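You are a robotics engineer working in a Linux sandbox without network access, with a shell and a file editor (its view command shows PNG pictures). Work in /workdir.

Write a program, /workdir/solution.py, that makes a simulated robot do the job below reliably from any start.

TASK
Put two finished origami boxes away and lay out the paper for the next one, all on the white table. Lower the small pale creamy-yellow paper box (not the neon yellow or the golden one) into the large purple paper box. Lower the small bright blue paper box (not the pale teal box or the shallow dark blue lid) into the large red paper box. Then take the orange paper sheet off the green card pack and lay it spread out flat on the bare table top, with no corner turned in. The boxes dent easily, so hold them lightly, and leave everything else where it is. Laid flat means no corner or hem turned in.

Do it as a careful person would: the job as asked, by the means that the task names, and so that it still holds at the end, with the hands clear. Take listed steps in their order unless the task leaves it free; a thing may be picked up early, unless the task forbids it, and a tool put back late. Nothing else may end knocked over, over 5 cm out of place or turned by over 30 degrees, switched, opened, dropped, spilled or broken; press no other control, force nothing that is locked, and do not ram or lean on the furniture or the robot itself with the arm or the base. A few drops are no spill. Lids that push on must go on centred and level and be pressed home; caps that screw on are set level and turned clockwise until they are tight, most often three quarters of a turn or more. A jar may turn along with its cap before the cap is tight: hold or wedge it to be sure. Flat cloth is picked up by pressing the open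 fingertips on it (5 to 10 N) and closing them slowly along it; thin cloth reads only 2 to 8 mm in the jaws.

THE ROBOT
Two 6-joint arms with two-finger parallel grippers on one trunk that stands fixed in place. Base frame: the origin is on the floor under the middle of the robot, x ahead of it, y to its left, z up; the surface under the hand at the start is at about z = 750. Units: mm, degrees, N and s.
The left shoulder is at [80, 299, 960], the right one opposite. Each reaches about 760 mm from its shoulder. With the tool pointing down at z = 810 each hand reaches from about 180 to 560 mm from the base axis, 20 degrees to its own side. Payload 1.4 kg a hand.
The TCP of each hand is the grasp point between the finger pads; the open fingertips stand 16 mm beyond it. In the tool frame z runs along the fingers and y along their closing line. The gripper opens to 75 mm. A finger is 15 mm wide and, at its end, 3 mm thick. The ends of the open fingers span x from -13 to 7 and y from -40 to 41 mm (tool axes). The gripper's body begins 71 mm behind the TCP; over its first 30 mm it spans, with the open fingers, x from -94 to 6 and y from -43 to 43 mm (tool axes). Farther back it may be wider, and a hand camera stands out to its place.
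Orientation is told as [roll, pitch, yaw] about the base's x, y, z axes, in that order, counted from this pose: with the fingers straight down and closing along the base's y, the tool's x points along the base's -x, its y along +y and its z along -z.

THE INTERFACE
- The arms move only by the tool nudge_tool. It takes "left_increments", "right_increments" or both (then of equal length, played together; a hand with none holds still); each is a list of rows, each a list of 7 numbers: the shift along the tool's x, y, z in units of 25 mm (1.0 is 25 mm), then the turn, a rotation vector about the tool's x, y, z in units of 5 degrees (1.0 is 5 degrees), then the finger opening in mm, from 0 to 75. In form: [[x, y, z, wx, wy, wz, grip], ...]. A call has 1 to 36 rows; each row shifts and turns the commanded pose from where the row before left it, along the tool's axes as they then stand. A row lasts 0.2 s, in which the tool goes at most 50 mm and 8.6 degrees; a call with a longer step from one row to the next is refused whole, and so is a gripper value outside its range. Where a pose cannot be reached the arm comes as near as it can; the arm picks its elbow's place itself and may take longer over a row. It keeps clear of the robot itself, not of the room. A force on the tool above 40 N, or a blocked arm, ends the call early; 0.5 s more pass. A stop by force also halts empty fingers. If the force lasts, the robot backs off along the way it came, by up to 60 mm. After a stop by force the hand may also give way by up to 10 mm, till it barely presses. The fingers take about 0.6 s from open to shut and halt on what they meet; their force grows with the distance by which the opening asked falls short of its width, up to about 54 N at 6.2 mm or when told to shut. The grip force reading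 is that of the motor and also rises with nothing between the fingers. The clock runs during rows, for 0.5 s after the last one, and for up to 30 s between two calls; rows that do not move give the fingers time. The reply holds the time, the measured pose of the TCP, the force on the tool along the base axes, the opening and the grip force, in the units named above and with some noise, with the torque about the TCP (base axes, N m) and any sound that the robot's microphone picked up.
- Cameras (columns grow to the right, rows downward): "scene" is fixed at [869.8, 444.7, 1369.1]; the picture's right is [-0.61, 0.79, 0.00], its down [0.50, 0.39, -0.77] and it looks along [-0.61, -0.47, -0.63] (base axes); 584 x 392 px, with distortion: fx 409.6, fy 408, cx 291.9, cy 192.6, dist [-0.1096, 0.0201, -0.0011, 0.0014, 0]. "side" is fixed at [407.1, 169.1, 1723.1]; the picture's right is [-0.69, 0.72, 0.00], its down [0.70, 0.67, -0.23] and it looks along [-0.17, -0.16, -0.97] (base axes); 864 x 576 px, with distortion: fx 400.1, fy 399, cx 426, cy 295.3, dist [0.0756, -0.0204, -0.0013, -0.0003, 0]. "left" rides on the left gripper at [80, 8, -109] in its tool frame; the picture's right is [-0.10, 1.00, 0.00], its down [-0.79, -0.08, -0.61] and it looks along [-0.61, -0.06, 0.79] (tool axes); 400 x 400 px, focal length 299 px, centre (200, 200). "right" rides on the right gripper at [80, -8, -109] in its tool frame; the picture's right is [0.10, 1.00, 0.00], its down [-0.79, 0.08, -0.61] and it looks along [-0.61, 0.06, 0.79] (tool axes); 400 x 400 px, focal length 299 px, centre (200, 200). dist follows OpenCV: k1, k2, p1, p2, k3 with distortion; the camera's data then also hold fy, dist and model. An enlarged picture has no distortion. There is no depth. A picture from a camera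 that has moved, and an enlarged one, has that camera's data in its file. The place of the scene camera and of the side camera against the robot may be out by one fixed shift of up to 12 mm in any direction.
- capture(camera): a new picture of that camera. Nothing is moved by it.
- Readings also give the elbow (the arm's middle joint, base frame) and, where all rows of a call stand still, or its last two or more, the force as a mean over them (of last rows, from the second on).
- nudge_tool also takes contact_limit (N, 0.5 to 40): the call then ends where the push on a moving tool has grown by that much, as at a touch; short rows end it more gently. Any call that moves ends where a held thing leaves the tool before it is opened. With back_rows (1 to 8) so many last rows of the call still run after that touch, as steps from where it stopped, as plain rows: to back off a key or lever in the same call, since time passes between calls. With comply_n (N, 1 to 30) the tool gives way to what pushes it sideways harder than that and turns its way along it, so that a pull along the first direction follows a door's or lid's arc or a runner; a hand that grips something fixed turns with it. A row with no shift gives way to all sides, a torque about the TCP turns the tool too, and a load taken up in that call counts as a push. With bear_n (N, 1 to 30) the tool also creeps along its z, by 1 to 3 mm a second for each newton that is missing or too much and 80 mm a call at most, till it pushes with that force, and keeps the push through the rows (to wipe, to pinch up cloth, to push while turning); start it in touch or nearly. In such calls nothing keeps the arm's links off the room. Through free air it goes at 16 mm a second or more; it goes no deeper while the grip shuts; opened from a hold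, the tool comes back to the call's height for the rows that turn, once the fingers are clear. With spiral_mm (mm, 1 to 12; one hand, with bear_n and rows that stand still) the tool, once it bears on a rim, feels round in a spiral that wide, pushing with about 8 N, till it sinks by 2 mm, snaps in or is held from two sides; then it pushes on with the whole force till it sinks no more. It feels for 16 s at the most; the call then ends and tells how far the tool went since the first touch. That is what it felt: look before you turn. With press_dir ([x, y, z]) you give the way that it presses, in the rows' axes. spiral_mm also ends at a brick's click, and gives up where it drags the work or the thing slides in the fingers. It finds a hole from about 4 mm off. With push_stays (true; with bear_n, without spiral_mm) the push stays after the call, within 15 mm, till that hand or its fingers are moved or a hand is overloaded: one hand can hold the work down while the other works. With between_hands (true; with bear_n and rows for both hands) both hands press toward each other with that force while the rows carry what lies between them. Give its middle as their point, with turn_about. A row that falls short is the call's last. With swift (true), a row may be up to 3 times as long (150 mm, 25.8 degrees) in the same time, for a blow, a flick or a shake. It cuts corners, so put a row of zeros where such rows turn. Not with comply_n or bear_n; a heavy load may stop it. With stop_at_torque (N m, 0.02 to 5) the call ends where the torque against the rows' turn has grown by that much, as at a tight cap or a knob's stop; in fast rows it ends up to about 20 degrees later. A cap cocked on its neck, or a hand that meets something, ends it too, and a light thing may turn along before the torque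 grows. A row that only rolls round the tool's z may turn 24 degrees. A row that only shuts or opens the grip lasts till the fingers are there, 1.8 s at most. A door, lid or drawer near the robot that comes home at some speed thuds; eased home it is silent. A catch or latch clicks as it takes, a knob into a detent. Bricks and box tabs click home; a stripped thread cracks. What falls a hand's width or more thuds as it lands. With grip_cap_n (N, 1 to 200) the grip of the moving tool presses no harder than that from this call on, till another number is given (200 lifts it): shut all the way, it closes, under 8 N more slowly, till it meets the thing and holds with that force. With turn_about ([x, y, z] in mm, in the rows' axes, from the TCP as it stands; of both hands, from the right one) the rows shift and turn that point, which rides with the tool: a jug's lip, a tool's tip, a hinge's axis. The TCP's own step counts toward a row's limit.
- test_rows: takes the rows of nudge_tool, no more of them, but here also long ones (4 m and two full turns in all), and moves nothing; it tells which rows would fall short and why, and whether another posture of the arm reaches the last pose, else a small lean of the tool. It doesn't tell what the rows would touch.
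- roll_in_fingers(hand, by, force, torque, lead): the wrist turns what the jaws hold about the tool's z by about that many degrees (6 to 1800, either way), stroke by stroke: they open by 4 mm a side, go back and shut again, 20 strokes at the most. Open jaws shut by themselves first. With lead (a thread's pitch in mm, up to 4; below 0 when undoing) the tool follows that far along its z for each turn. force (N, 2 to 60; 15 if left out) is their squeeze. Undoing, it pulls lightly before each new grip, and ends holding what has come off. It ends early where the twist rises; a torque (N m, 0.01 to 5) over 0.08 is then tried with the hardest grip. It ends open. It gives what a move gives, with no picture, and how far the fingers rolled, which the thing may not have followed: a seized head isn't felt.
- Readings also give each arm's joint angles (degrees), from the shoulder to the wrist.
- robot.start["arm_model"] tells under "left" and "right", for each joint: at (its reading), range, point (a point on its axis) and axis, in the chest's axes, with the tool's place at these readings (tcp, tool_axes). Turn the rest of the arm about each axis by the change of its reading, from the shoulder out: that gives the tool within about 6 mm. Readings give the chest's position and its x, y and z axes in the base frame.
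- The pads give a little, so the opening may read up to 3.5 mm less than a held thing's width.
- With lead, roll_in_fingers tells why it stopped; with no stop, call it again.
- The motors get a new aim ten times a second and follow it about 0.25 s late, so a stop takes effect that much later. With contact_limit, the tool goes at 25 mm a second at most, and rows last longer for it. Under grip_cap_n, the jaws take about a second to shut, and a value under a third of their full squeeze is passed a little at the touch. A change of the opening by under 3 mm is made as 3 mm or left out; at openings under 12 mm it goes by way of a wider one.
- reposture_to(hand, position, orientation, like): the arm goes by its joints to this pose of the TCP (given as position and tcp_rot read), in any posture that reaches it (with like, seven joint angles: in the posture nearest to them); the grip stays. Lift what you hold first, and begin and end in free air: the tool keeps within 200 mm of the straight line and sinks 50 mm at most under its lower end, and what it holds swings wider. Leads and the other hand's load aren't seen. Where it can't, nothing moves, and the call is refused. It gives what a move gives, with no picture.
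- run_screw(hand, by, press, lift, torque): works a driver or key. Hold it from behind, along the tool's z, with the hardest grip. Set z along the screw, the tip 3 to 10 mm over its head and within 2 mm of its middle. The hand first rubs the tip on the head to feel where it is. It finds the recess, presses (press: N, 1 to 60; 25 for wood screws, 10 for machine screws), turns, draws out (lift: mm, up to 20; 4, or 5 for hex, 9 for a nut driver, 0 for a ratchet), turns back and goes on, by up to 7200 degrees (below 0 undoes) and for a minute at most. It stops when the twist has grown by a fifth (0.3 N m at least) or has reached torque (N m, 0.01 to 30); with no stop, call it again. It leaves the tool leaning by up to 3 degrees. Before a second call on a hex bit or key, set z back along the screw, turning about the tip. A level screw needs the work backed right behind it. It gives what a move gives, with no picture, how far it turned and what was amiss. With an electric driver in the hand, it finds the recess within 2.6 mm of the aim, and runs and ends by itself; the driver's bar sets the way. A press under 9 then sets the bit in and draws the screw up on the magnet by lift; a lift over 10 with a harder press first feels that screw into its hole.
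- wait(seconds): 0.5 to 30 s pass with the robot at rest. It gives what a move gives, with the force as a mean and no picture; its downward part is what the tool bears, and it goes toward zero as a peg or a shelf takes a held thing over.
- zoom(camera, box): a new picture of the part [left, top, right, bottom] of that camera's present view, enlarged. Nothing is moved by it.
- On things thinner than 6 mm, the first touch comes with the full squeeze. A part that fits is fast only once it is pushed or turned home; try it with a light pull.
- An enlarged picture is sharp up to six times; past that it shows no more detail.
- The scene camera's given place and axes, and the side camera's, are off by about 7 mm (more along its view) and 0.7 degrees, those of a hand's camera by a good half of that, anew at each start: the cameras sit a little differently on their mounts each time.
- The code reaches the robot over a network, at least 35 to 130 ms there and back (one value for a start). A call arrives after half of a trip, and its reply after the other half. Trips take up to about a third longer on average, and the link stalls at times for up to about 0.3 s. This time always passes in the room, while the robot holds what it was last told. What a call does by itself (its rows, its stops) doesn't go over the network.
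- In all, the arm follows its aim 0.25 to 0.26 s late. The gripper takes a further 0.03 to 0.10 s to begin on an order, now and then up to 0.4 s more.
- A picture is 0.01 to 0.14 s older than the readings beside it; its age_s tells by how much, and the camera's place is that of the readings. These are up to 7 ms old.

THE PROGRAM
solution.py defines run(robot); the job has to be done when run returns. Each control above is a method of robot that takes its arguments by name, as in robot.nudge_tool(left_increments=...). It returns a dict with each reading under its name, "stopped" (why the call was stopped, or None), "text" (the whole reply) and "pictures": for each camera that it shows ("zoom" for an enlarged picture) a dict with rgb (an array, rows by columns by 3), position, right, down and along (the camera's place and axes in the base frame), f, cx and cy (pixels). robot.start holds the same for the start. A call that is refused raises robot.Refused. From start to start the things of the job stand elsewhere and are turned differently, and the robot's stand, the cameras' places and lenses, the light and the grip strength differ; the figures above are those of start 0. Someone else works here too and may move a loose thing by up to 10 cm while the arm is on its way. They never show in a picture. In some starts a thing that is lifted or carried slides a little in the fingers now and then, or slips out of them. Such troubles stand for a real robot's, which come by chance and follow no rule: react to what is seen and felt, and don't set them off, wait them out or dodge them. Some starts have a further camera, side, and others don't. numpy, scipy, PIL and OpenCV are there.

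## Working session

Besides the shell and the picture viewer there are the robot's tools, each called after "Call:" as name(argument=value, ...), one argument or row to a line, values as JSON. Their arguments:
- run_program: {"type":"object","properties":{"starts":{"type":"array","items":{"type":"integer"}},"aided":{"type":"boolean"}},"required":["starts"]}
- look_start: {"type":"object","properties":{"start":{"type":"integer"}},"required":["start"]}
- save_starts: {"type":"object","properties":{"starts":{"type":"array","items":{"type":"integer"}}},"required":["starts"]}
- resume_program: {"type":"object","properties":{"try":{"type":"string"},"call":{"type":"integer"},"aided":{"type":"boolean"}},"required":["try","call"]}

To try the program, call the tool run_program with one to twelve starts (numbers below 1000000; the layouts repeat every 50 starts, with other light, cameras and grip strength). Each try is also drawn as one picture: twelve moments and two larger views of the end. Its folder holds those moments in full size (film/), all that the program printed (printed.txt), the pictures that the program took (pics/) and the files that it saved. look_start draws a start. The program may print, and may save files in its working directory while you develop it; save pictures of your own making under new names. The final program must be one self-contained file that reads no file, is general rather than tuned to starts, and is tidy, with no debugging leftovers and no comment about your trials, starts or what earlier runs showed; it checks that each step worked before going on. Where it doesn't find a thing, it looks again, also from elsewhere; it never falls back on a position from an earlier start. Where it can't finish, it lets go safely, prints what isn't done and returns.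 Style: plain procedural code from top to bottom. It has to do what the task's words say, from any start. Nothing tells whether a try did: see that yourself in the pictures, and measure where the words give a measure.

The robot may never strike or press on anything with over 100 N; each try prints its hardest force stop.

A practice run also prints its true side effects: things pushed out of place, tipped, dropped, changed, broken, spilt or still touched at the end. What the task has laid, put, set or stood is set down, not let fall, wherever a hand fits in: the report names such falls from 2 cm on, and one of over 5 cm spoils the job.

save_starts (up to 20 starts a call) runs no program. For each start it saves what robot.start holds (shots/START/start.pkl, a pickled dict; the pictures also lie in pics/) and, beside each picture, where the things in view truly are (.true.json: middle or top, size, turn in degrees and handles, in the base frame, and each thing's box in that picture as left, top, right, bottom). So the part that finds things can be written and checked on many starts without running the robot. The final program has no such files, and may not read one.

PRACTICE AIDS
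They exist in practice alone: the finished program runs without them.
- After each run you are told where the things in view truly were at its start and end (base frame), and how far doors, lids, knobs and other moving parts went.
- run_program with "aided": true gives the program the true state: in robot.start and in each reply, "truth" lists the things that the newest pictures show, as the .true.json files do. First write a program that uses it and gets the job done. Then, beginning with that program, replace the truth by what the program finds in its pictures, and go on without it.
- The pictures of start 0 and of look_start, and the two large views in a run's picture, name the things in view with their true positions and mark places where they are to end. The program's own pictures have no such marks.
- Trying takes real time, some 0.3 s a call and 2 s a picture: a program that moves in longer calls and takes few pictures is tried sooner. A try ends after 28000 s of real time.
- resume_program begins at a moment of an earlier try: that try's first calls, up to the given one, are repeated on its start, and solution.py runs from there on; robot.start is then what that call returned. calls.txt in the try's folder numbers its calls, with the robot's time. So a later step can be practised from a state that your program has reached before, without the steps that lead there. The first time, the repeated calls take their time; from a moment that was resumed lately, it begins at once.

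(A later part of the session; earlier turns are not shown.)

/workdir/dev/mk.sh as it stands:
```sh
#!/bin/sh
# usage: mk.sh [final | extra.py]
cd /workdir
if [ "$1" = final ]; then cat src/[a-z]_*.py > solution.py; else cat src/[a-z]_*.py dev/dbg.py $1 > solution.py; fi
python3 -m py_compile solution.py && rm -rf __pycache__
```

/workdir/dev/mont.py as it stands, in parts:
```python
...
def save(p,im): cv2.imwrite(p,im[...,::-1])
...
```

Call:
run_program(
  starts=[6018,6020,6021,6022,6023,6024,6025,6026,6027,6028,6029,6030],
)

```text
start 6018: the program ran to its end; ended at 224 s after 160 calls; force stops 0; side effects: none; picture: runs/056_start6018/film.png
truly, at the start (base frame, mm): pale yellow paper box middle [602.0, 181.0, 788.0], turned -65.0 degrees; purple large paper box middle [386.0, 309.0, 768.0], turned -4.0 degrees; blue paper box middle [566.0, 183.0, 763.0], turned -64.0 degrees; red large paper box middle [436.0, 136.0, 768.0], turned -18.0 degrees; orange paper sheet middle [360.0, -130.0, 763.0], its own corners [[280.0, -60.0, 763.0], [290.0, -210.0, 763.0], [440.0, -200.0, 763.0], [430.0, -50.0, 763.0]], 100% lying open; white craft table top [490.0, -50.0, 750.0], turned -90.0 degrees; sealed card pack middle [360.0, -130.0, 756.0], turned -90.0 degrees; coat button middle [505.0, 370.0, 752.0], turned -24.0 degrees; coat button middle [530.0, 310.0, 752.0], turned -61.0 degrees; pale green paper sheet middle [570.0, -50.0, 751.0], its own corners [[498.0, 28.0, 752.0], [492.0, -122.0, 754.0], [641.0, -128.0, 750.0], [648.0, 22.0, 750.0]], 100% lying open; coat button middle [490.0, 450.0, 752.0], turned -19.0 degrees; coat button middle [540.0, 420.0, 752.0], turned -40.0 degrees; coat button middle [570.0, 360.0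, 752.0], turned -77.0 degrees; coat button middle [610.0, 310.0, 752.0], turned -3.0 degrees; eraser middle [530.0, 510.0, 756.0], turned -70.0 degrees; coat button middle [600.0, 415.0, 752.0], turned -56.0 degrees
truly, at the end (base frame, mm): pale yellow paper box middle [385.0, 311.0, 764.0], turned -94.0 degrees; purple large paper box middle [384.0, 314.0, 768.0], turned -6.0 degrees; blue paper box middle [430.0, 139.0, 764.0], turned 167.0 degrees; red large paper box middle [436.0, 136.0, 768.0], turned -18.0 degrees; orange paper sheet middle [323.0, -363.0, 750.0], its own corners [[241.0, -296.0, 750.0], [256.0, -445.0, 750.0], [405.0, -430.0, 750.0], [390.0, -281.0, 750.0]], 100% lying open; white craft table top [490.0, -50.0, 750.0], turned -90.0 degrees; coat button middle [490.0, 450.0, 752.0], turned -19.0 degrees; coat button middle [505.0, 370.0, 752.0], turned -24.0 degrees; eraser middle [530.0, 510.0, 756.0], turned -70.0 degrees; coat button middle [540.0, 420.0, 752.0], turned -40.0 degrees; coat button middle [530.0, 310.0, 752.0], turned -61.0 degrees; sealed card pack middle [360.0, -130.0, 756.0], turned -90.0 degrees; coat button middle [570.0, 360.0, 752.0], turned -77.0 degrees; bone folder middle [580.0, -355.0, 753.0], turned -6.0 degrees

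start 6020: the program ran to its end; ended at 229 s after 147 calls; force stops 0; side effects: none; picture: runs/056_start6020/film.png
truly, at the start (base frame, mm): pale yellow paper box middle [652.0, 231.0, 788.0], turned -65.0 degrees; purple large paper box middle [413.0, 338.0, 768.0], turned -137.0 degrees; blue paper box middle [616.0, 233.0, 763.0], turned -64.0 degrees; red large paper box middle [300.0, 162.0, 768.0], turned 84.0 degrees; orange paper sheet middle [410.0, -80.0, 763.0], its own corners [[330.0, -10.0, 763.0], [340.0, -160.0, 763.0], [490.0, -150.0, 763.0], [480.0, 0.0, 763.0]], 100% lying open; white craft table top [540.0, 0.0, 750.0], turned -90.0 degrees; sealed card pack middle [410.0, -80.0, 756.0], turned -90.0 degrees; coat button middle [555.0, 420.0, 752.0], turned -24.0 degrees; coat button middle [580.0, 360.0, 752.0], turned -61.0 degrees; coat button middle [540.0, 500.0, 752.0], turned -19.0 degrees; coat button middle [620.0, 410.0, 752.0], turned -77.0 degrees; coat button middle [590.0, 470.0, 752.0], turned -40.0 degrees; pale green paper sheet middle [620.0, 0.0, 751.0], its own corners [[548.0, 78.0, 752.0], [542.0, -72.0, 754.0], [691.0, -78.0, 750.0], [698.0, 72.0, 750.0]], 100% lying open; coat button middle [660.0, 360.0, 752.0], turned -3.0 degrees; eraser middle [580.0, 560.0, 756.0], turned -70.0 degrees; coat button middle [650.0, 465.0, 752.0], turned -56.0 degrees
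truly, at the end (base frame, mm): pale yellow paper box middle [409.0, 338.0, 764.0], turned -49.0 degrees; purple large paper box middle [407.0, 341.0, 768.0], turned -140.0 degrees; blue paper box middle [293.0, 166.0, 764.0], turned 178.0 degrees; red large paper box middle [300.0, 162.0, 768.0], turned 84.0 degrees; orange paper sheet middle [369.0, -311.0, 750.0], its own corners [[286.0, -245.0, 750.0], [302.0, -394.0, 750.0], [452.0, -378.0, 750.0], [435.0, -229.0, 750.0]], 100% lying open; white craft table top [540.0, 0.0, 750.0], turned -90.0 degrees; coat button middle [540.0, 500.0, 752.0], turned -19.0 degrees; coat button middle [555.0, 420.0, 752.0], turned -24.0 degrees

start 6021: the program ran to its end; ended at 211 s after 144 calls; force stops 0; side effects: none; picture: runs/056_start6021/film.png
truly, at the start (base frame, mm): pale yellow paper box middle [602.0, 231.0, 788.0], turned -65.0 degrees; purple large paper box middle [349.0, 351.0, 768.0], turned -163.0 degrees; blue paper box middle [566.0, 233.0, 763.0], turned -64.0 degrees; red large paper box middle [427.0, 90.0, 768.0], turned -63.0 degrees; orange paper sheet middle [360.0, -80.0, 763.0], its own corners [[280.0, -10.0, 763.0], [290.0, -160.0, 763.0], [440.0, -150.0, 763.0], [430.0, 0.0, 763.0]], 100% lying open; white craft table top [490.0, 0.0, 750.0], turned -90.0 degrees; sealed card pack middle [360.0, -80.0, 756.0], turned -90.0 degrees; coat button middle [530.0, 360.0, 752.0], turned -61.0 degrees; coat button middle [505.0, 420.0, 752.0], turned -24.0 degrees; pale green paper sheet middle [570.0, 0.0, 751.0], its own corners [[498.0, 78.0, 752.0], [492.0, -72.0, 754.0], [641.0, -78.0, 750.0], [648.0, 72.0, 750.0]], 100% lying open; coat button middle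 [490.0, 500.0, 752.0], turned -19.0 degrees; coat button middle [570.0, 410.0, 752.0], turned -77.0 degrees; coat button middle [540.0, 470.0, 752.0], turned -40.0 degrees; coat button middle [610.0, 360.0, 752.0], turned -3.0 degrees; coat button middle [600.0, 465.0, 752.0], turned -56.0 degrees; eraser middle [530.0, 560.0, 756.0], turned -70.0 degrees
truly, at the end (base frame, mm): pale yellow paper box middle [350.0, 350.0, 764.0], turned -72.0 degrees; purple large paper box middle [349.0, 351.0, 768.0], turned -163.0 degrees; blue paper box middle [423.0, 94.0, 764.0], turned 27.0 degrees; red large paper box middle [428.0, 87.0, 768.0], turned -63.0 degrees; orange paper sheet middle [332.0, -316.0, 750.0], its own corners [[252.0, -246.0, 750.0], [261.0, -396.0, 750.0], [411.0, -387.0, 750.0], [402.0, -237.0, 750.0]], 100% lying open; white craft table top [490.0, 0.0, 750.0], turned -90.0 degrees; coat button middle [490.0, 500.0, 752.0], turned -19.0 degrees; coat button middle [505.0, 420.0, 752.0], turned -24.0 degrees; coat button middle [530.0, 360.0, 752.0], turned -61.0 degrees; coat button middle [540.0, 470.0, 752.0], turned -40.0 degrees; eraser middle [530.0, 560.0, 756.0], turned -70.0 degrees; coat button middle [570.0, 410.0, 752.0], turned -77.0 degrees

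start 6022: the program ran to its end; ended at 216 s after 154 calls; force stops 0; side effects: none; picture: runs/056_start6022/film.png
truly, at the start (base frame, mm): pale yellow paper box middle [602.0, 231.0, 788.0], turned -65.0 degrees; purple large paper box middle [408.0, 562.0, 768.0], turned -53.0 degrees; blue paper box middle [566.0, 233.0, 763.0], turned -64.0 degrees; red large paper box middle [422.0, 237.0, 768.0], turned 31.0 degrees; orange paper sheet middle [360.0, -80.0, 763.0], its own corners [[280.0, -10.0, 763.0], [290.0, -160.0, 763.0], [440.0, -150.0, 763.0], [430.0, 0.0, 763.0]], 100% lying open; white craft table top [490.0, 0.0, 750.0], turned -90.0 degrees; sealed card pack middle [360.0, -80.0, 756.0], turned -90.0 degrees; coat button middle [505.0, 420.0, 752.0], turned -24.0 degrees; coat button middle [530.0, 360.0, 752.0], turned -61.0 degrees; coat button middle [490.0, 500.0, 752.0], turned -19.0 degrees; coat button middle [540.0, 470.0, 752.0], turned -40.0 degrees; coat button middle [570.0, 410.0, 752.0], turned -77.0 degrees; coat button middle [610.0, 360.0, 752.0], turned -3.0 degrees; eraser middle [530.0, 560.0, 756.0], turned -70.0 degrees; pale green paper sheet middle [570.0, 0.0, 751.0], its own corners [[498.0, 78.0, 752.0], [492.0, -72.0, 754.0], [641.0, -78.0, 750.0], [648.0, 72.0, 750.0]], 100% lying open; coat button middle [600.0, 465.0, 752.0], turned -56.0 degrees
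truly, at the end (base frame, mm): pale yellow paper box middle [406.0, 560.0, 764.0], turned -55.0 degrees; purple large paper box middle [406.0, 563.0, 768.0], turned -55.0 degrees; blue paper box middle [417.0, 244.0, 764.0], turned 30.0 degrees; red large paper box middle [422.0, 237.0, 768.0], turned 31.0 degrees; orange paper sheet middle [328.0, -322.0, 750.0], its own corners [[245.0, -257.0, 750.0], [263.0, -406.0, 750.0], [412.0, -388.0, 750.0], [394.0, -239.0, 750.0]], 100% lying open; white craft table top [490.0, 0.0, 750.0], turned -90.0 degrees; coat button middle [490.0, 500.0, 752.0], turned -19.0 degrees; coat button middle [505.0, 420.0, 752.0], turned -24.0 degrees; coat button middle [530.0, 360.0, 752.0], turned -61.0 degrees; coat button middle [540.0, 470.0, 752.0], turned -40.0 degrees; eraser middle [530.0, 560.0, 756.0], turned -70.0 degrees; coat button middle [570.0, 410.0, 752.0], turned -77.0 degrees

start 6023: the program ran to its end; ended at 291 s after 187 calls; force stops 0; side effects: none; picture: runs/056_start6023/film.png
truly, at the start (base frame, mm): pale yellow paper box middle [602.0, 231.0, 788.0], turned -65.0 degrees; purple large paper box middle [447.0, 296.0, 768.0], turned 45.0 degrees; blue paper box middle [566.0, 233.0, 763.0], turned -64.0 degrees; red large paper box middle [309.0, 132.0, 768.0], turned 136.0 degrees; orange paper sheet middle [360.0, -80.0, 763.0], its own corners [[280.0, -10.0, 763.0], [290.0, -160.0, 763.0], [440.0, -150.0, 763.0], [430.0, 0.0, 763.0]], 100% lying open; white craft table top [490.0, 0.0, 750.0], turned -90.0 degrees; sealed card pack middle [360.0, -80.0, 756.0], turned -90.0 degrees; coat button middle [530.0, 360.0, 752.0], turned -61.0 degrees; coat button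 middle [505.0, 420.0, 752.0], turned -24.0 degrees; pale green paper sheet middle [570.0, 0.0, 751.0], its own corners [[498.0, 78.0, 752.0], [492.0, -72.0, 754.0], [641.0, -78.0, 750.0], [648.0, 72.0, 750.0]], 100% lying open; coat button middle [570.0, 410.0, 752.0], turned -77.0 degrees; coat button middle [490.0, 500.0, 752.0], turned -19.0 degrees; coat button middle [540.0, 470.0, 752.0], turned -40.0 degrees; coat button middle [610.0, 360.0, 752.0], turned -3.0 degrees; neon yellow paper box middle [646.0, 212.0, 763.0], turned -62.0 degrees; coat button middle [600.0, 465.0, 752.0], turned -56.0 degrees
truly, at the end (base frame, mm): pale yellow paper box middle [446.0, 294.0, 764.0], turned -46.0 degrees; purple large paper box middle [444.0, 297.0, 768.0], turned 44.0 degrees; blue paper box middle [303.0, 133.0, 764.0], turned 48.0 degrees; red large paper box middle [310.0, 130.0, 768.0], turned 137.0 degrees; orange paper sheet middle [389.0, -310.0, 750.0], its own corners [[299.0, -253.0, 750.0], [333.0, -400.0, 750.0], [479.0, -366.0, 750.0], [445.0, -220.0, 750.0]], 100% lying open; white craft table top [490.0, 0.0, 750.0], turned -90.0 degrees; coat button middle [490.0, 500.0, 752.0], turned -19.0 degrees; coat button middle [505.0, 420.0, 752.0], turned -24.0 degrees; coat button middle [530.0, 360.0, 752.0], turned -61.0 degrees; coat button middle [540.0, 470.0, 752.0], turned -40.0 degrees; eraser middle [530.0, 560.0, 756.0], turned -70.0 degrees; coat button middle [570.0, 410.0, 752.0], turned -77.0 degrees

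start 6024: the program ran to its end; ended at 239 s after 178 calls; force stops 0; side effects: none; picture: runs/056_start6024/film.png
truly, at the start (base frame, mm): pale yellow paper box middle [652.0, 231.0, 788.0], turned -65.0 degrees; purple large paper box middle [327.0, 143.0, 768.0], turned -93.0 degrees; blue paper box middle [616.0, 233.0, 763.0], turned -64.0 degrees; red large paper box middle [478.0, 182.0, 768.0], turned 38.0 degrees; orange paper sheet middle [410.0, -80.0, 763.0], its own corners [[330.0, -10.0, 763.0], [340.0, -160.0, 763.0], [490.0, -150.0, 763.0], [480.0, 0.0, 763.0]], 100% lying open; white craft table top [540.0, 0.0, 750.0], turned -90.0 degrees; sealed card pack middle [410.0, -80.0, 756.0], turned -90.0 degrees; coat button middle [580.0, 360.0, 752.0], turned -61.0 degrees; coat button middle [555.0, 420.0, 752.0], turned -24.0 degrees; coat button middle [540.0, 500.0, 752.0], turned -19.0 degrees; pale green paper sheet middle [620.0, 0.0, 751.0], its own corners [[548.0, 78.0, 752.0], [542.0, -72.0, 754.0], [691.0, -78.0, 750.0], [698.0, 72.0, 750.0]], 100% lying open; coat button middle [620.0, 410.0, 752.0], turned -77.0 degrees; coat button middle [590.0, 470.0, 752.0], turned -40.0 degrees; coat button middle [660.0, 360.0, 752.0], turned -3.0 degrees
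truly, at the end (base frame, mm): pale yellow paper box middle [321.0, 147.0, 764.0], turned 177.0 degrees; purple large paper box middle [329.0, 144.0, 768.0], turned -94.0 degrees; blue paper box middle [475.0, 182.0, 764.0], turned -48.0 degrees; red large paper box middle [475.0, 184.0, 768.0], turned 36.0 degrees; orange paper sheet middle [377.0, -314.0, 750.0], its own corners [[291.0, -251.0, 750.0], [314.0, -399.0, 750.0], [462.0, -376.0, 750.0], [439.0, -228.0, 750.0]], 100% lying open; white craft table top [540.0, 0.0, 750.0], turned -90.0 degrees; coat button middle [540.0, 500.0, 752.0], turned -19.0 degrees; coat button middle [555.0, 420.0, 752.0], turned -24.0 degrees

start 6025: the program ran to its end; ended at 267 s after 162 calls; force stops 0; side effects: none; picture: runs/056_start6025/film.png
truly, at the start (base frame, mm): pale yellow paper box middle [589.0, -262.0, 788.0], turned -110.0 degrees; purple large paper box middle [525.0, -91.0, 768.0], turned 96.0 degrees; blue paper box middle [565.0, -235.0, 763.0], turned -109.0 degrees; red large paper box middle [329.0, -61.0, 768.0], turned -125.0 degrees; orange paper sheet middle [198.0, -311.0, 763.0], its own corners [[191.0, -205.0, 763.0], [92.0, -319.0, 763.0], [205.0, -417.0, 763.0], [304.0, -304.0, 763.0]], 100% lying open; white craft table top [346.0, -346.0, 750.0], turned -135.0 degrees; sealed card pack middle [198.0, -311.0, 756.0], turned -135.0 degrees; pale green paper sheet middle [403.0, -403.0, 751.0], its own corners [[407.0, -297.0, 752.0], [297.0, -398.0, 754.0], [398.0, -509.0, 750.0], [509.0, -407.0, 750.0]], 100% lying open; pale teal paper box middle [546.0, -459.0, 788.0], turned -93.0 degrees; green paper box middle [514.0, -489.0, 763.0], turned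 -166.0 degrees; hot pink paper box middle [571.0, -416.0, 763.0], turned -152.0 degrees; neon yellow paper box middle [606.0, -307.0, 763.0], turned -107.0 degrees; golden yellow paper box middle [440.0, -557.0, 763.0], turned -180.0 degrees; bone folder middle [194.0, -626.0, 753.0], turned -51.0 degrees; coat button middle [629.0, -120.0, 752.0], turned -106.0 degrees; coat button middle [654.0, -60.0, 752.0], turned -69.0 degrees
truly, at the end (base frame, mm): pale yellow paper box middle [518.0, -92.0, 764.0], turned -82.0 degrees; purple large paper box middle [524.0, -93.0, 768.0], turned 98.0 degrees; blue paper box middle [323.0, -64.0, 764.0], turned -124.0 degrees; red large paper box middle [325.0, -59.0, 768.0], turned -126.0 degrees; orange paper sheet middle [262.0, -510.0, 750.0], its own corners [[252.0, -404.0, 750.0], [157.0, -520.0, 750.0], [272.0, -616.0, 750.0], [368.0, -500.0, 750.0]], 100% lying open; white craft table top [346.0, -346.0, 750.0], turned -135.0 degrees; sealed card pack middle [198.0, -311.0, 756.0], turned -135.0 degrees; pale green paper sheet middle [403.0, -403.0, 751.0], its own corners [[407.0, -297.0, 752.0], [297.0, -398.0, 754.0], [398.0, -509.0, 750.0], [509.0, -407.0, 750.0]], 100% lying open; bone folder middle [194.0, -626.0, 753.0], turned -51.0 degrees; golden yellow paper box middle [440.0, -557.0, 763.0], turned -180.0 degrees; green paper box middle [514.0, -489.0, 763.0], turned -166.0 degrees; pale teal paper box middle [546.0, -459.0, 788.0], turned -93.0 degrees; rubber stamp middle [283.0, -778.0, 789.0], turned -125.0 degrees; hot pink paper box middle [571.0, -416.0, 763.0], turned -152.0 degrees

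start 6026: the program ran to its end; ended at 229 s after 154 calls; force stops 0; side effects: none; picture: runs/056_start6026/film.png
truly, at the start (base frame, mm): pale yellow paper box middle [602.0, 181.0, 788.0], turned -65.0 degrees; purple large paper box middle [369.0, 347.0, 768.0], turned -98.0 degrees; blue paper box middle [566.0, 183.0, 763.0], turned -64.0 degrees; red large paper box middle [437.0, 130.0, 768.0], turned -62.0 degrees; orange paper sheet middle [360.0, -130.0, 763.0], its own corners [[280.0, -60.0, 763.0], [290.0, -210.0, 763.0], [440.0, -200.0, 763.0], [430.0, -50.0, 763.0]], 100% lying open; white craft table top [490.0, -50.0, 750.0], turned -90.0 degrees; sealed card pack middle [360.0, -130.0, 756.0], turned -90.0 degrees; coat button middle [505.0, 370.0, 752.0], turned -24.0 degrees; coat button middle [530.0, 310.0, 752.0], turned -61.0 degrees; coat button middle [490.0, 450.0, 752.0], turned -19.0 degrees; pale green paper sheet middle [570.0, -50.0, 751.0], its own corners [[498.0, 28.0, 752.0], [492.0, -122.0, 754.0], [641.0, -128.0, 750.0], [648.0, 22.0, 750.0]], 100% lying open; coat button middle [570.0, 360.0, 752.0], turned -77.0 degrees; coat button middle [540.0, 420.0, 752.0], turned -40.0 degrees; coat button middle [610.0, 310.0, 752.0], turned -3.0 degrees; eraser middle [530.0, 510.0, 756.0], turned -70.0 degrees; coat button middle [600.0, 415.0, 752.0], turned -56.0 degrees
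truly, at the end (base frame, mm): pale yellow paper box middle [367.0, 342.0, 764.0], turned -10.0 degrees; purple large paper box middle [365.0, 346.0, 768.0], turned -101.0 degrees; blue paper box middle [432.0, 133.0, 764.0], turned 28.0 degrees; red large paper box middle [438.0, 127.0, 768.0], turned -61.0 degrees; orange paper sheet middle [330.0, -381.0, 750.0], its own corners [[270.0, -293.0, 750.0], [242.0, -441.0, 750.0], [389.0, -469.0, 750.0], [417.0, -321.0, 750.0]], 100% lying open; white craft table top [490.0, -50.0, 750.0], turned -90.0 degrees; coat button middle [490.0, 450.0, 752.0], turned -19.0 degrees; coat button middle [505.0, 370.0, 752.0], turned -24.0 degrees; eraser middle [530.0, 510.0, 756.0], turned -70.0 degrees; coat button middle [540.0, 420.0, 752.0], turned -40.0 degrees; coat button middle [530.0, 310.0, 752.0], turned -61.0 degrees; sealed card pack middle [360.0, -130.0, 756.0], turned -90.0 degrees; coat button middle [570.0, 360.0, 752.0], turned -77.0 degrees; bone folder middle [580.0, -355.0, 753.0], turned -6.0 degrees

start 6027: the program ran to its end; ended at 388 s after 282 calls; force stops 0; side effects: stored red broken; picture: runs/056_start6027/film.png
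truly, at the start (base frame, mm): pale yellow paper box middle [602.0, 231.0, 788.0], turned -65.0 degrees; purple large paper box middle [317.0, 256.0, 768.0], turned 109.0 degrees; blue paper box middle [566.0, 233.0, 763.0], turned -64.0 degrees; red large paper box middle [355.0, 107.0, 768.0], turned -31.0 degrees; orange paper sheet middle [360.0, -80.0, 763.0], its own corners [[280.0, -10.0, 763.0], [290.0, -160.0, 763.0], [440.0, -150.0, 763.0], [430.0, 0.0, 763.0]], 100% lying open; white craft table top [490.0, 0.0, 750.0], turned -90.0 degrees; sealed card pack middle [360.0, -80.0, 756.0], turned -90.0 degrees; coat button middle [530.0, 360.0, 752.0], turned -61.0 degrees; coat button middle [505.0, 420.0, 752.0], turned -24.0 degrees; coat button middle [490.0, 500.0, 752.0], turned -19.0 degrees; coat button middle [570.0, 410.0, 752.0], turned -77.0 degrees; coat button middle [540.0, 470.0, 752.0], turned -40.0 degrees; pale green paper sheet middle [570.0, 0.0, 751.0], its own corners [[498.0, 78.0, 752.0], [492.0, -72.0, 754.0], [641.0, -78.0, 750.0], [648.0, 72.0, 750.0]], 100% lying open; coat button middle [610.0, 360.0, 752.0], turned -3.0 degrees; coat button middle [600.0, 465.0, 752.0], turned -56.0 degrees; neon yellow paper box middle [646.0, 212.0, 763.0], turned -62.0 degrees
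truly, at the end (base frame, mm): pale yellow paper box middle [314.0, 255.0, 764.0], turned -158.0 degrees; purple large paper box middle [319.0, 257.0, 768.0], turned 108.0 degrees; blue paper box middle [332.0, 124.0, 764.0], turned -118.0 degrees; red large paper box middle [331.0, 128.0, 768.0], turned -29.0 degrees; orange paper sheet middle [325.0, -318.0, 750.0], its own corners [[244.0, -249.0, 750.0], [256.0, -399.0, 750.0], [406.0, -387.0, 750.0], [394.0, -237.0, 750.0]], 100% lying open; white craft table top [490.0, 0.0, 750.0], turned -90.0 degrees; coat button middle [490.0, 500.0, 752.0], turned -19.0 degrees; coat button middle [505.0, 420.0, 752.0], turned -24.0 degrees; coat button middle [530.0, 360.0, 752.0], turned -61.0 degrees; coat button middle [540.0, 470.0, 752.0], turned -40.0 degrees; eraser middle [530.0, 560.0, 756.0], turned -70.0 degrees; coat button middle [570.0, 410.0, 752.0], turned -77.0 degrees
The blue box did not come up with the fingers.

start 6028: the program ran to its end; ended at 221 s after 160 calls; force stops 0; side effects: none; picture: runs/056_start6028/film.png
truly, at the start (base frame, mm): pale yellow paper box middle [652.0, 281.0, 788.0], turned -65.0 degrees; purple large paper box middle [478.0, 380.0, 768.0], turned -164.0 degrees; blue paper box middle [616.0, 283.0, 763.0], turned -64.0 degrees; red large paper box middle [406.0, 244.0, 768.0], turned 131.0 degrees; orange paper sheet middle [410.0, -30.0, 763.0], its own corners [[330.0, 40.0, 763.0], [340.0, -110.0, 763.0], [490.0, -100.0, 763.0], [480.0, 50.0, 763.0]], 100% lying open; white craft table top [540.0, 50.0, 750.0], turned -90.0 degrees; sealed card pack middle [410.0, -30.0, 756.0], turned -90.0 degrees; coat button middle [580.0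, 410.0, 752.0], turned -61.0 degrees; coat button middle [555.0, 470.0, 752.0], turned -24.0 degrees; coat button middle [540.0, 550.0, 752.0], turned -19.0 degrees; coat button middle [620.0, 460.0, 752.0], turned -77.0 degrees; coat button middle [590.0, 520.0, 752.0], turned -40.0 degrees; pale green paper sheet middle [620.0, 50.0, 751.0], its own corners [[548.0, 128.0, 752.0], [542.0, -22.0, 754.0], [691.0, -28.0, 750.0], [698.0, 122.0, 750.0]], 100% lying open; coat button middle [660.0, 410.0, 752.0], turned -3.0 degrees; neon yellow paper box middle [696.0, 262.0, 763.0], turned -62.0 degrees
truly, at the end (base frame, mm): pale yellow paper box middle [474.0, 380.0, 764.0], turned -75.0 degrees; purple large paper box middle [475.0, 383.0, 768.0], turned -167.0 degrees; blue paper box middle [401.0, 246.0, 764.0], turned -46.0 degrees; red large paper box middle [401.0, 247.0, 768.0], turned 130.0 degrees; orange paper sheet middle [362.0, -259.0, 750.0], its own corners [[280.0, -192.0, 750.0], [295.0, -341.0, 750.0], [444.0, -326.0, 750.0], [429.0, -177.0, 750.0]], 100% lying open; white craft table top [540.0, 50.0, 750.0], turned -90.0 degrees; coat button middle [555.0, 470.0, 752.0], turned -24.0 degrees; coat button middle [540.0, 550.0, 752.0], turned -19.0 degrees; coat button middle [580.0, 410.0, 752.0], turned -61.0 degrees

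start 6029: the program ran to its end; ended at 210 s after 143 calls; force stops 0; side effects: none; picture: runs/056_start6029/film.png
truly, at the start (base frame, mm): pale yellow paper box middle [652.0, 181.0, 788.0], turned -65.0 degrees; purple large paper box middle [444.0, 453.0, 768.0], turned -82.0 degrees; blue paper box middle [616.0, 183.0, 763.0], turned -64.0 degrees; red large paper box middle [318.0, 249.0, 768.0], turned 91.0 degrees; orange paper sheet middle [410.0, -130.0, 763.0], its own corners [[330.0, -60.0, 763.0], [340.0, -210.0, 763.0], [490.0, -200.0, 763.0], [480.0, -50.0, 763.0]], 100% lying open; white craft table top [540.0, -50.0, 750.0], turned -90.0 degrees; sealed card pack middle [410.0, -130.0, 756.0], turned -90.0 degrees; coat button middle [555.0, 370.0, 752.0], turned -24.0 degrees; coat button middle [540.0, 450.0, 752.0], turned -19.0 degrees; coat button middle [580.0, 310.0, 752.0], turned -61.0 degrees; coat button middle [590.0, 420.0, 752.0], turned -40.0 degrees; coat button middle [620.0, 360.0, 752.0], turned -77.0 degrees; eraser middle [580.0, 510.0, 756.0], turned -70.0 degrees; pale green paper sheet middle [620.0, -50.0, 751.0], its own corners [[548.0, 28.0, 752.0], [542.0, -122.0, 754.0], [691.0, -128.0, 750.0], [698.0, 22.0, 750.0]], 100% lying open; coat button middle [660.0, 310.0, 752.0], turned -3.0 degrees; coat button middle [650.0, 415.0, 752.0], turned -56.0 degrees
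truly, at the end (base frame, mm): pale yellow paper box middle [441.0, 455.0, 764.0], turned -81.0 degrees; purple large paper box middle [441.0, 460.0, 768.0], turned -86.0 degrees; blue paper box middle [312.0, 250.0, 764.0], turned -175.0 degrees; red large paper box middle [320.0, 250.0, 768.0], turned 90.0 degrees; orange paper sheet middle [379.0, -376.0, 750.0], its own corners [[299.0, -307.0, 750.0], [310.0, -457.0, 750.0], [460.0, -445.0, 750.0], [449.0, -296.0, 750.0]], 100% lying open; white craft table top [540.0, -50.0, 750.0], turned -90.0 degrees; coat button middle [540.0, 450.0, 752.0], turned -19.0 degrees; coat button middle [555.0, 370.0, 752.0], turned -24.0 degrees; eraser middle [580.0, 510.0, 756.0], turned -70.0 degrees

start 6030: the program ran to its end; ended at 223 s after 149 calls; force stops 0; side effects: none; picture: runs/056_start6030/film.png
truly, at the start (base frame, mm): pale yellow paper box middle [602.0, 181.0, 788.0], turned -65.0 degrees; purple large paper box middle [390.0, 484.0, 768.0], turned 78.0 degrees; blue paper box middle [566.0, 183.0, 763.0], turned -64.0 degrees; red large paper box middle [341.0, 380.0, 768.0], turned 163.0 degrees; orange paper sheet middle [360.0, -130.0, 763.0], its own corners [[280.0, -60.0, 763.0], [290.0, -210.0, 763.0], [440.0, -200.0, 763.0], [430.0, -50.0, 763.0]], 100% lying open; white craft table top [490.0, -50.0, 750.0], turned -90.0 degrees; sealed card pack middle [360.0, -130.0, 756.0], turned -90.0 degrees; coat button middle [505.0, 370.0, 752.0], turned -24.0 degrees; coat button middle [490.0, 450.0, 752.0], turned -19.0 degrees; coat button middle [530.0, 310.0, 752.0], turned -61.0 degrees; coat button middle [540.0, 420.0, 752.0], turned -40.0 degrees; coat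 button middle [570.0, 360.0, 752.0], turned -77.0 degrees; pale green paper sheet middle [570.0, -50.0, 751.0], its own corners [[498.0, 28.0, 752.0], [492.0, -122.0, 754.0], [641.0, -128.0, 750.0], [648.0, 22.0, 750.0]], 100% lying open; eraser middle [530.0, 510.0, 756.0], turned -70.0 degrees; coat button middle [610.0, 310.0, 752.0], turned -3.0 degrees; coat button middle [600.0, 415.0, 752.0], turned -56.0 degrees
truly, at the end (base frame, mm): pale yellow paper box middle [387.0, 482.0, 764.0], turned -11.0 degrees; purple large paper box middle [394.0, 481.0, 768.0], turned 81.0 degrees; blue paper box middle [337.0, 378.0, 764.0], turned 74.0 degrees; red large paper box middle [344.0, 379.0, 768.0], turned 165.0 degrees; orange paper sheet middle [327.0, -365.0, 750.0], its own corners [[247.0, -295.0, 750.0], [257.0, -444.0, 750.0], [406.0, -435.0, 750.0], [397.0, -285.0, 750.0]], 100% lying open; white craft table top [490.0, -50.0, 750.0], turned -90.0 degrees; coat button middle [490.0, 450.0, 752.0], turned -19.0 degrees; coat button middle [505.0, 370.0, 752.0], turned -24.0 degrees; eraser middle [530.0, 510.0, 756.0], turned -70.0 degrees; coat button middle [540.0, 420.0, 752.0], turned -40.0 degrees; coat button middle [530.0, 310.0, 752.0], turned -61.0 degrees; coat button middle [570.0, 360.0, 752.0], turned -77.0 degrees; sealed card pack middle [360.0, -130.0, 756.0], turned -90.0 degrees
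```

View /workdir/runs/056_start6027/film.png

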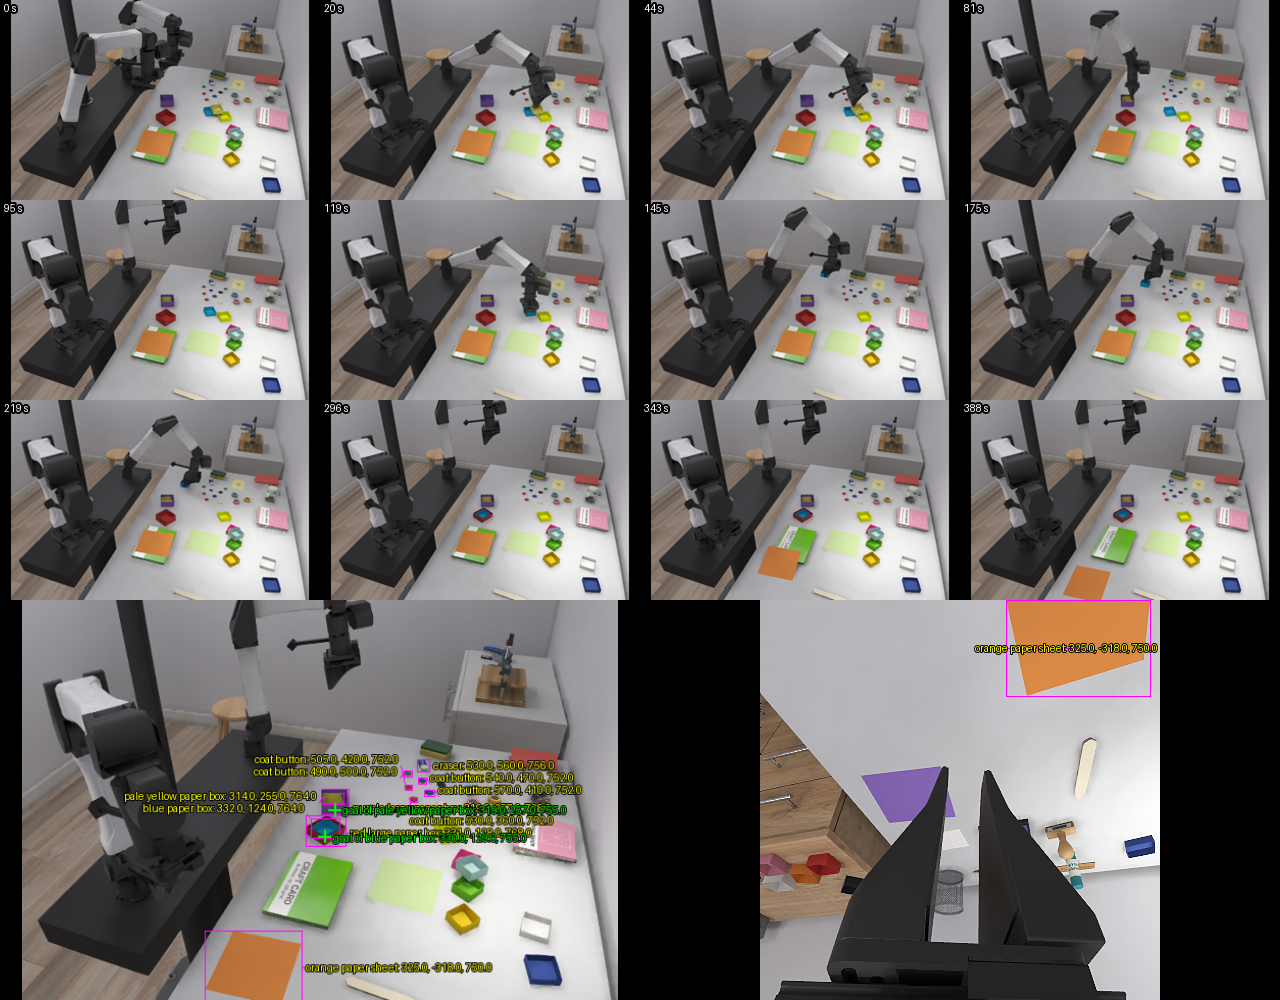

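```bash
cd /workdir && ls runs/056_start6027/pics/*.png | xargs -n1 basename | tr '\n' ' '; sh dev/mk.sh; cat dev/g.sh dev/v.py | head -60
```

```text
000_left.png 000_right.png 000_scene.png 000_side.png 004_scene.png 005_side.png 008_left.png 010_left.png 016_left.png 022_left.png 052_left.png 056_left.png 060_left.png 065_left.png 071_left.png 083_scene.png 084_side.png 085_zoom.png 086_zoom.png 087_scene.png 088_side.png 092_left.png 095_left.png 098_left.png 100_left.png 119_left.png 121_left.png 124_left.png 125_scene.png 126_side.png 129_left.png 131_left.png 134_left.png 137_left.png 140_left.png 144_left.png 153_scene.png 154_side.png 155_zoom.png 156_zoom.png 159_left.png 163_left.png 166_left.png 169_left.png 176_left.png 181_scene.png 182_side.png 183_zoom.png 184_zoom.png 187_left.png 189_left.png 191_left.png 194_left.png 211_left.png 215_left.png 218_left.png 220_left.png 226_left.png 229_left.png 235_left.png 239_left.png 244_left.png 258_scene.png 259_side.png 260_zoom.png 261_zoom.png 262_zoom.png 263_zoom.png 264_scene.png 265_side.png 266_zoom.png 267_zoom.png 270_right.png 290_scene.png 291_side.png 292_zoom.png 293_zoom.png 296_right.png 316_scene.png 317_side.png 318_zoom.png 319_zoom.png #!/bin/sh
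# usage: g.sh run from to [pattern] : dbg lines between call numbers
awk -v a=$2 -v b=$3 '{split(substr($1,2),p,"|"); if (p[1]+0>=a && p[1]+0<=b) print}' /workdir/runs/$1/dbg.txt | grep -E "${4:-.}" | sed -e 's/array//g' -e 's/  */ /g' -e 's/\[\([0-9]*\)|\([0-9]*\)\.[0-9]\]/\1|/' -e 's/\[ /[/g' -e 's/ \]/]/g' -e 's/pale yellow/py/' | cut -c1-${5:-200}
import sys; sys.path.insert(0,'/workdir/dev')
from load import *
def rundir(a): return sorted(glob.glob('/workdir/runs/*'))[-int(a)] if len(a)<3 else sorted(glob.glob('/workdir/runs/'+a+'*'))[0]
def entries(a): return pickle.load(open(rundir(a)+'/log.pkl','rb'))
def repic(e):
    p=develop(e['pic']); p['fixed']=e['pic']['fixed']; return p
if __name__=='__main__':
    L=entries(sys.argv[1]); cols,w=map(int,sys.argv[2:4])
    idx=eval('list(range(len(L)))'+sys.argv[4]) if len(sys.argv)>4 and ':' in sys.argv[4] else eval(sys.argv[4]) if len(sys.argv)>4 else range(len(L))
    raw=len(sys.argv)>5
    save('/workdir/dev/c.png',mont([draw(L[i]['pic'],[] if raw else L[i]['fits'],1 if w<=420 else 1.5) for i in idx],cols,w,w,['%d %s'%(i,L[i]['cam']) for i in idx]))
```

Call:
run_program(
  starts=[6027],
)

```text
start 6027: the program ran to its end; ended at 328 s after 246 calls; force stops 0; side effects: none; picture: runs/057_start6027/film.png
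truly, at the start (base frame, mm): pale yellow paper box middle [602.0, 231.0, 788.0], turned -65.0 degrees; purple large paper box middle [317.0, 256.0, 768.0], turned 109.0 degrees; blue paper box middle [566.0, 233.0, 763.0], turned -64.0 degrees; red large paper box middle [355.0, 107.0, 768.0], turned -31.0 degrees; orange paper sheet middle [360.0, -80.0, 763.0], its own corners [[280.0, -10.0, 763.0], [290.0, -160.0, 763.0], [440.0, -150.0, 763.0], [430.0, 0.0, 763.0]], 100% lying open; white craft table top [490.0, 0.0, 750.0], turned -90.0 degrees; sealed card pack middle [360.0, -80.0, 756.0], turned -90.0 degrees; coat button middle [530.0, 360.0, 752.0], turned -61.0 degrees; coat button middle [505.0, 420.0, 752.0], turned -24.0 degrees; coat button middle [490.0, 500.0, 752.0], turned -19.0 degrees; coat button middle [570.0, 410.0, 752.0], turned -77.0 degrees; coat button middle [540.0, 470.0, 752.0], turned -40.0 degrees; pale green paper sheet middle [570.0, 0.0, 751.0], its own corners [[498.0, 78.0, 752.0], [492.0, -72.0, 754.0], [641.0, -78.0, 750.0], [648.0, 72.0, 750.0]], 100% lying open; coat button middle [610.0, 360.0, 752.0], turned -3.0 degrees; coat button middle [600.0, 465.0, 752.0], turned -56.0 degrees; neon yellow paper box middle [646.0, 212.0, 763.0], turned -62.0 degrees
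truly, at the end (base frame, mm): pale yellow paper box middle [319.0, 256.0, 764.0], turned -161.0 degrees; purple large paper box middle [318.0, 256.0, 768.0], turned 109.0 degrees; blue paper box middle [349.0, 108.0, 764.0], turned 57.0 degrees; red large paper box middle [358.0, 107.0, 768.0], turned -33.0 degrees; orange paper sheet middle [326.0, -316.0, 750.0], its own corners [[241.0, -253.0, 750.0], [263.0, -401.0, 750.0], [411.0, -379.0, 750.0], [389.0, -231.0, 750.0]], 100% lying open; white craft table top [490.0, 0.0, 750.0], turned -90.0 degrees; coat button middle [490.0, 500.0, 752.0], turned -19.0 degrees; coat button middle [505.0, 420.0, 752.0], turned -24.0 degrees; coat button middle [530.0, 360.0, 752.0], turned -61.0 degrees; coat button middle [540.0, 470.0, 752.0], turned -40.0 degrees; eraser middle [530.0, 560.0, 756.0], turned -70.0 degrees; coat button middle [570.0, 410.0, 752.0], turned -77.0 degrees
```

```bash
cd /workdir && sh dev/g.sh 057_start6027 70 215 "PLAN|APPR|LIFT|LOWER|STOW|follow|hold|find|mount" 150 | head -70; grep mount runs/057_start6027/dbg.txt; python3 - <<'E'
from PIL import Image, ImageDraw
ns=[100,119,121,124,129,131,144,169,176,194,211,215,218,220,226,229,235,239,244]
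W=300
o=Image.new('RGB',(W*5,W*4))
for i,n in enumerate(ns):
    im=Image.open(f'runs/056_start6027/pics/{n:03d}_left.png').convert('RGB').resize((W,W)); ImageDraw.Draw(im).text((4,4),str(n),fill=(255,0,0))
    o.paste(im,(i%5*W,i//5*W))
o.save('dev/c.png')
E
```

```text
80| follow #14 purple [310.8 282.6 757.4] yaw 20 up [1.4 -1.4] m 0.96 s 0.69 
80| follow #14 purple [320.2 274.2 745.9] yaw 19 up [-0.5 0.2] m 0.96 s 0.46 
80| STOWED True True 
80| === STOW py True
82| find red [358.5 124.4 741.5] yaw -31 up [-0.1 0.1] m 0.92 s 0.96 
82| find blue [564.1 249.6 744.7] yaw 25 up [0.1 0.1] m 0.89 s 0.94 
82| PLAN blue left h -65 side -1 lean 12 cost 0.06 ('red', ([358.5, 124.4, 741.5]))
85| follow #17 blue [571.1 221.8 749.1] yaw 30 up [-1.3 1.4] m 0.95 s 1.00 
88| follow #18 blue [566.7 224.3 747.] yaw 30 up [-1.3 2.1] m 0.95 s 0.99 
90| follow #19 blue [565.5 226.8 747.6] yaw 30 up [-1.1 2.7] m 0.95 s 0.95 
93| follow #20 blue [564.3 230.4 747.4] yaw 31 up [-0.5 3.1] m 0.95 s 0.90 
93| APPROACH True True
109| hold #21 tip in box [5.4 -26.4 3.1] pitch 7 F 2.1 blue [561.9 229.9 818.6] yaw 29 up [-1.6 4.9] m 0.97 s 0.87 
109| LIFT ok
111| hold #22 tip in box [6.5 -27.2 2.7] pitch 5 F 3.0 blue [369.1 128.9 813.5] yaw -31 up [-0.1 1.5] m 0.97 s 0.87 
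111| follow #22 None
111| LOWER False held
113| hold #23 tip in box [6.5 -27.5 2.8] pitch 5 F 2.3 blue [361.5 127.4 811.8] yaw -31 up [-0.3 0.6] m 0.97 s 0.87 
113| follow #23 None
113| LOWER False held
119| hold #26 tip in box [6.8 -27.3 2.5] pitch 6 F 2.7 blue [350.5 136. 825.1] yaw -30 up [-0.3 -0.6] m 0.97 s 0.87 
119| follow #26 None
119| LOWER False held
121| hold #27 tip in box [6.6 -27.1 2.2] pitch 6 F 2.5 blue [350.2 136.6 825.5] yaw -31 up [-0.1 -0.8] m 0.97 s 0.87 
121| follow #27 None
121| LOWER False held
123| hold #28 tip in box [5.9 -25.5 3.1] pitch 6 F 2.4 blue [372.1 491.4 817.9] yaw -1 up [-0.1 0.1] m 0.97 s 0.86 
125| hold #29 tip in box [6.2 -25.3 3.] pitch 6 F 1.8 blue [374.1 495.8 805.2] yaw 0 up [0.3 0.2] m 0.97 s 0.87 
128| hold #30 tip in box [6. -25.4 3.] pitch 6 F 3.0 blue [375.3 496.9 795.2] yaw 0 up [-0.1 -0.] m 0.97 s 0.87 
128| LOWER True held
130| hold #31 tip in box [5.9 -25. 3.1] pitch 6 F 2.1 blue [374.5 496.3 775.3] yaw 0 up [0.1 0.1] m 0.97 s 0.87 
141| follow #35 red [351.4 123.4 762.1] yaw -31 up [0.1 -1.1] m 0.99 s 1.00 
141| follow #35 red [357.4 124.1 744.6] yaw -31 up [0.2 0.1] m 0.99 s 1.00 
141| STOWED False False 
141| find blue [377.3 505.6 742.8] yaw -3 up [0. -0.] m 0.90 s 0.96 
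141| PLAN blue left h -3 side -1 lean 0 cost 0.00 ('red', ([358.3, 124.4, 741.8]))
144| follow #36 blue [384.9 493.4 741.8] yaw 1 up [0.4 -0.9] m 0.95 s 0.99 
148| follow #37 blue [378. 493.4 742.9] yaw 2 up [0.3 -0.4] m 0.95 s 0.98 
153| follow #38 blue [375.4 495.7 744.1] yaw 2 up [0.2 0.1] m 0.95 s 0.92 
156| follow #39 blue [374.2 497.1 744.4] yaw 2 up [-0. 1.2] m 0.95 s 0.86 
156| APPROACH True True
170| hold #40 tip in box [-2.2 -26.3 4.7] pitch -2 F 2.7 blue [375.2 495. 819.3] yaw 2 up [-1.8 0.2] m 0.95 s 0.82 
170| LIFT ok
173| hold #41 tip in box [-1. -25.8 3.8] pitch -5 F 3.2 blue [356.5 126.6 812.4] yaw -32 up [-1. -2.8] m 0.97 s 0.81 
173| follow #41 red [355.7 90.8 753.9] yaw -28 up [-0.9 4.] m 0.98 s 0.82 
176| hold #42 tip in box [-0.6 -25.6 3.7] pitch -6 F 2.4 blue [354. 91.1 806.] yaw -28 up [-1.5 3.1] m 0.97 s 0.82 
176| follow #42 red [354.2 90.5 753.5] yaw -28 up [-1.5 4.5] m 0.96 s 0.32 
178| hold #43 tip in box [-0.2 -25.8 3.3] pitch -7 F 2.4 blue [352.2 90.2 800.9] yaw -28 up [-1.9 3.8] m 0.96 s 0.81 
178| follow #43 red [354.6 92.7 753.8] yaw -28 up [-1.7 4.7] m 0.95 s 0.24 
180| hold #44 tip in box [-0.3 -25.3 3.3] pitch -7 F 3.2 blue [353.7 92.8 800.6] yaw -28 up [-1.6 5.] m 0.97 s 0.82 
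180| follow #44 red [355.4 93.2 754.3] yaw -28 up [-1.8 4.7] m 0.95 s 0.26 
180| LOWER True held
183| hold #45 tip in box [-0.8 -25.5 2.4] pitch -7 F 3.1 blue [353.4 94.2 777.2] yaw -28 up [-1.6 4.8] m 0.98 s 0.80 
194| follow #49 red [355.3 121. 764.] yaw -33 up [0. -1.] m 0.99 s 0.67 
194| follow #49 red [358.7 123.3 750.3] yaw -33 up [-0.6 -0.2] m 0.97 s 0.53 
194| STOWED True True 
194| === STOW blue True
196| find sheet [363.5 -63.3 753.2] yaw 4 up [-0.1 -0.] m 0.96 s 0.91 
201| follow #54 sheet [359.2 -73.2 763.1] yaw 6 up [0.9 -1.] m 0.95 s 0.84 
[0|None] mount {'left': array([0.7, 0.6, 1.2]), 'right': array([  2.2,   1. , -10.5])}
```

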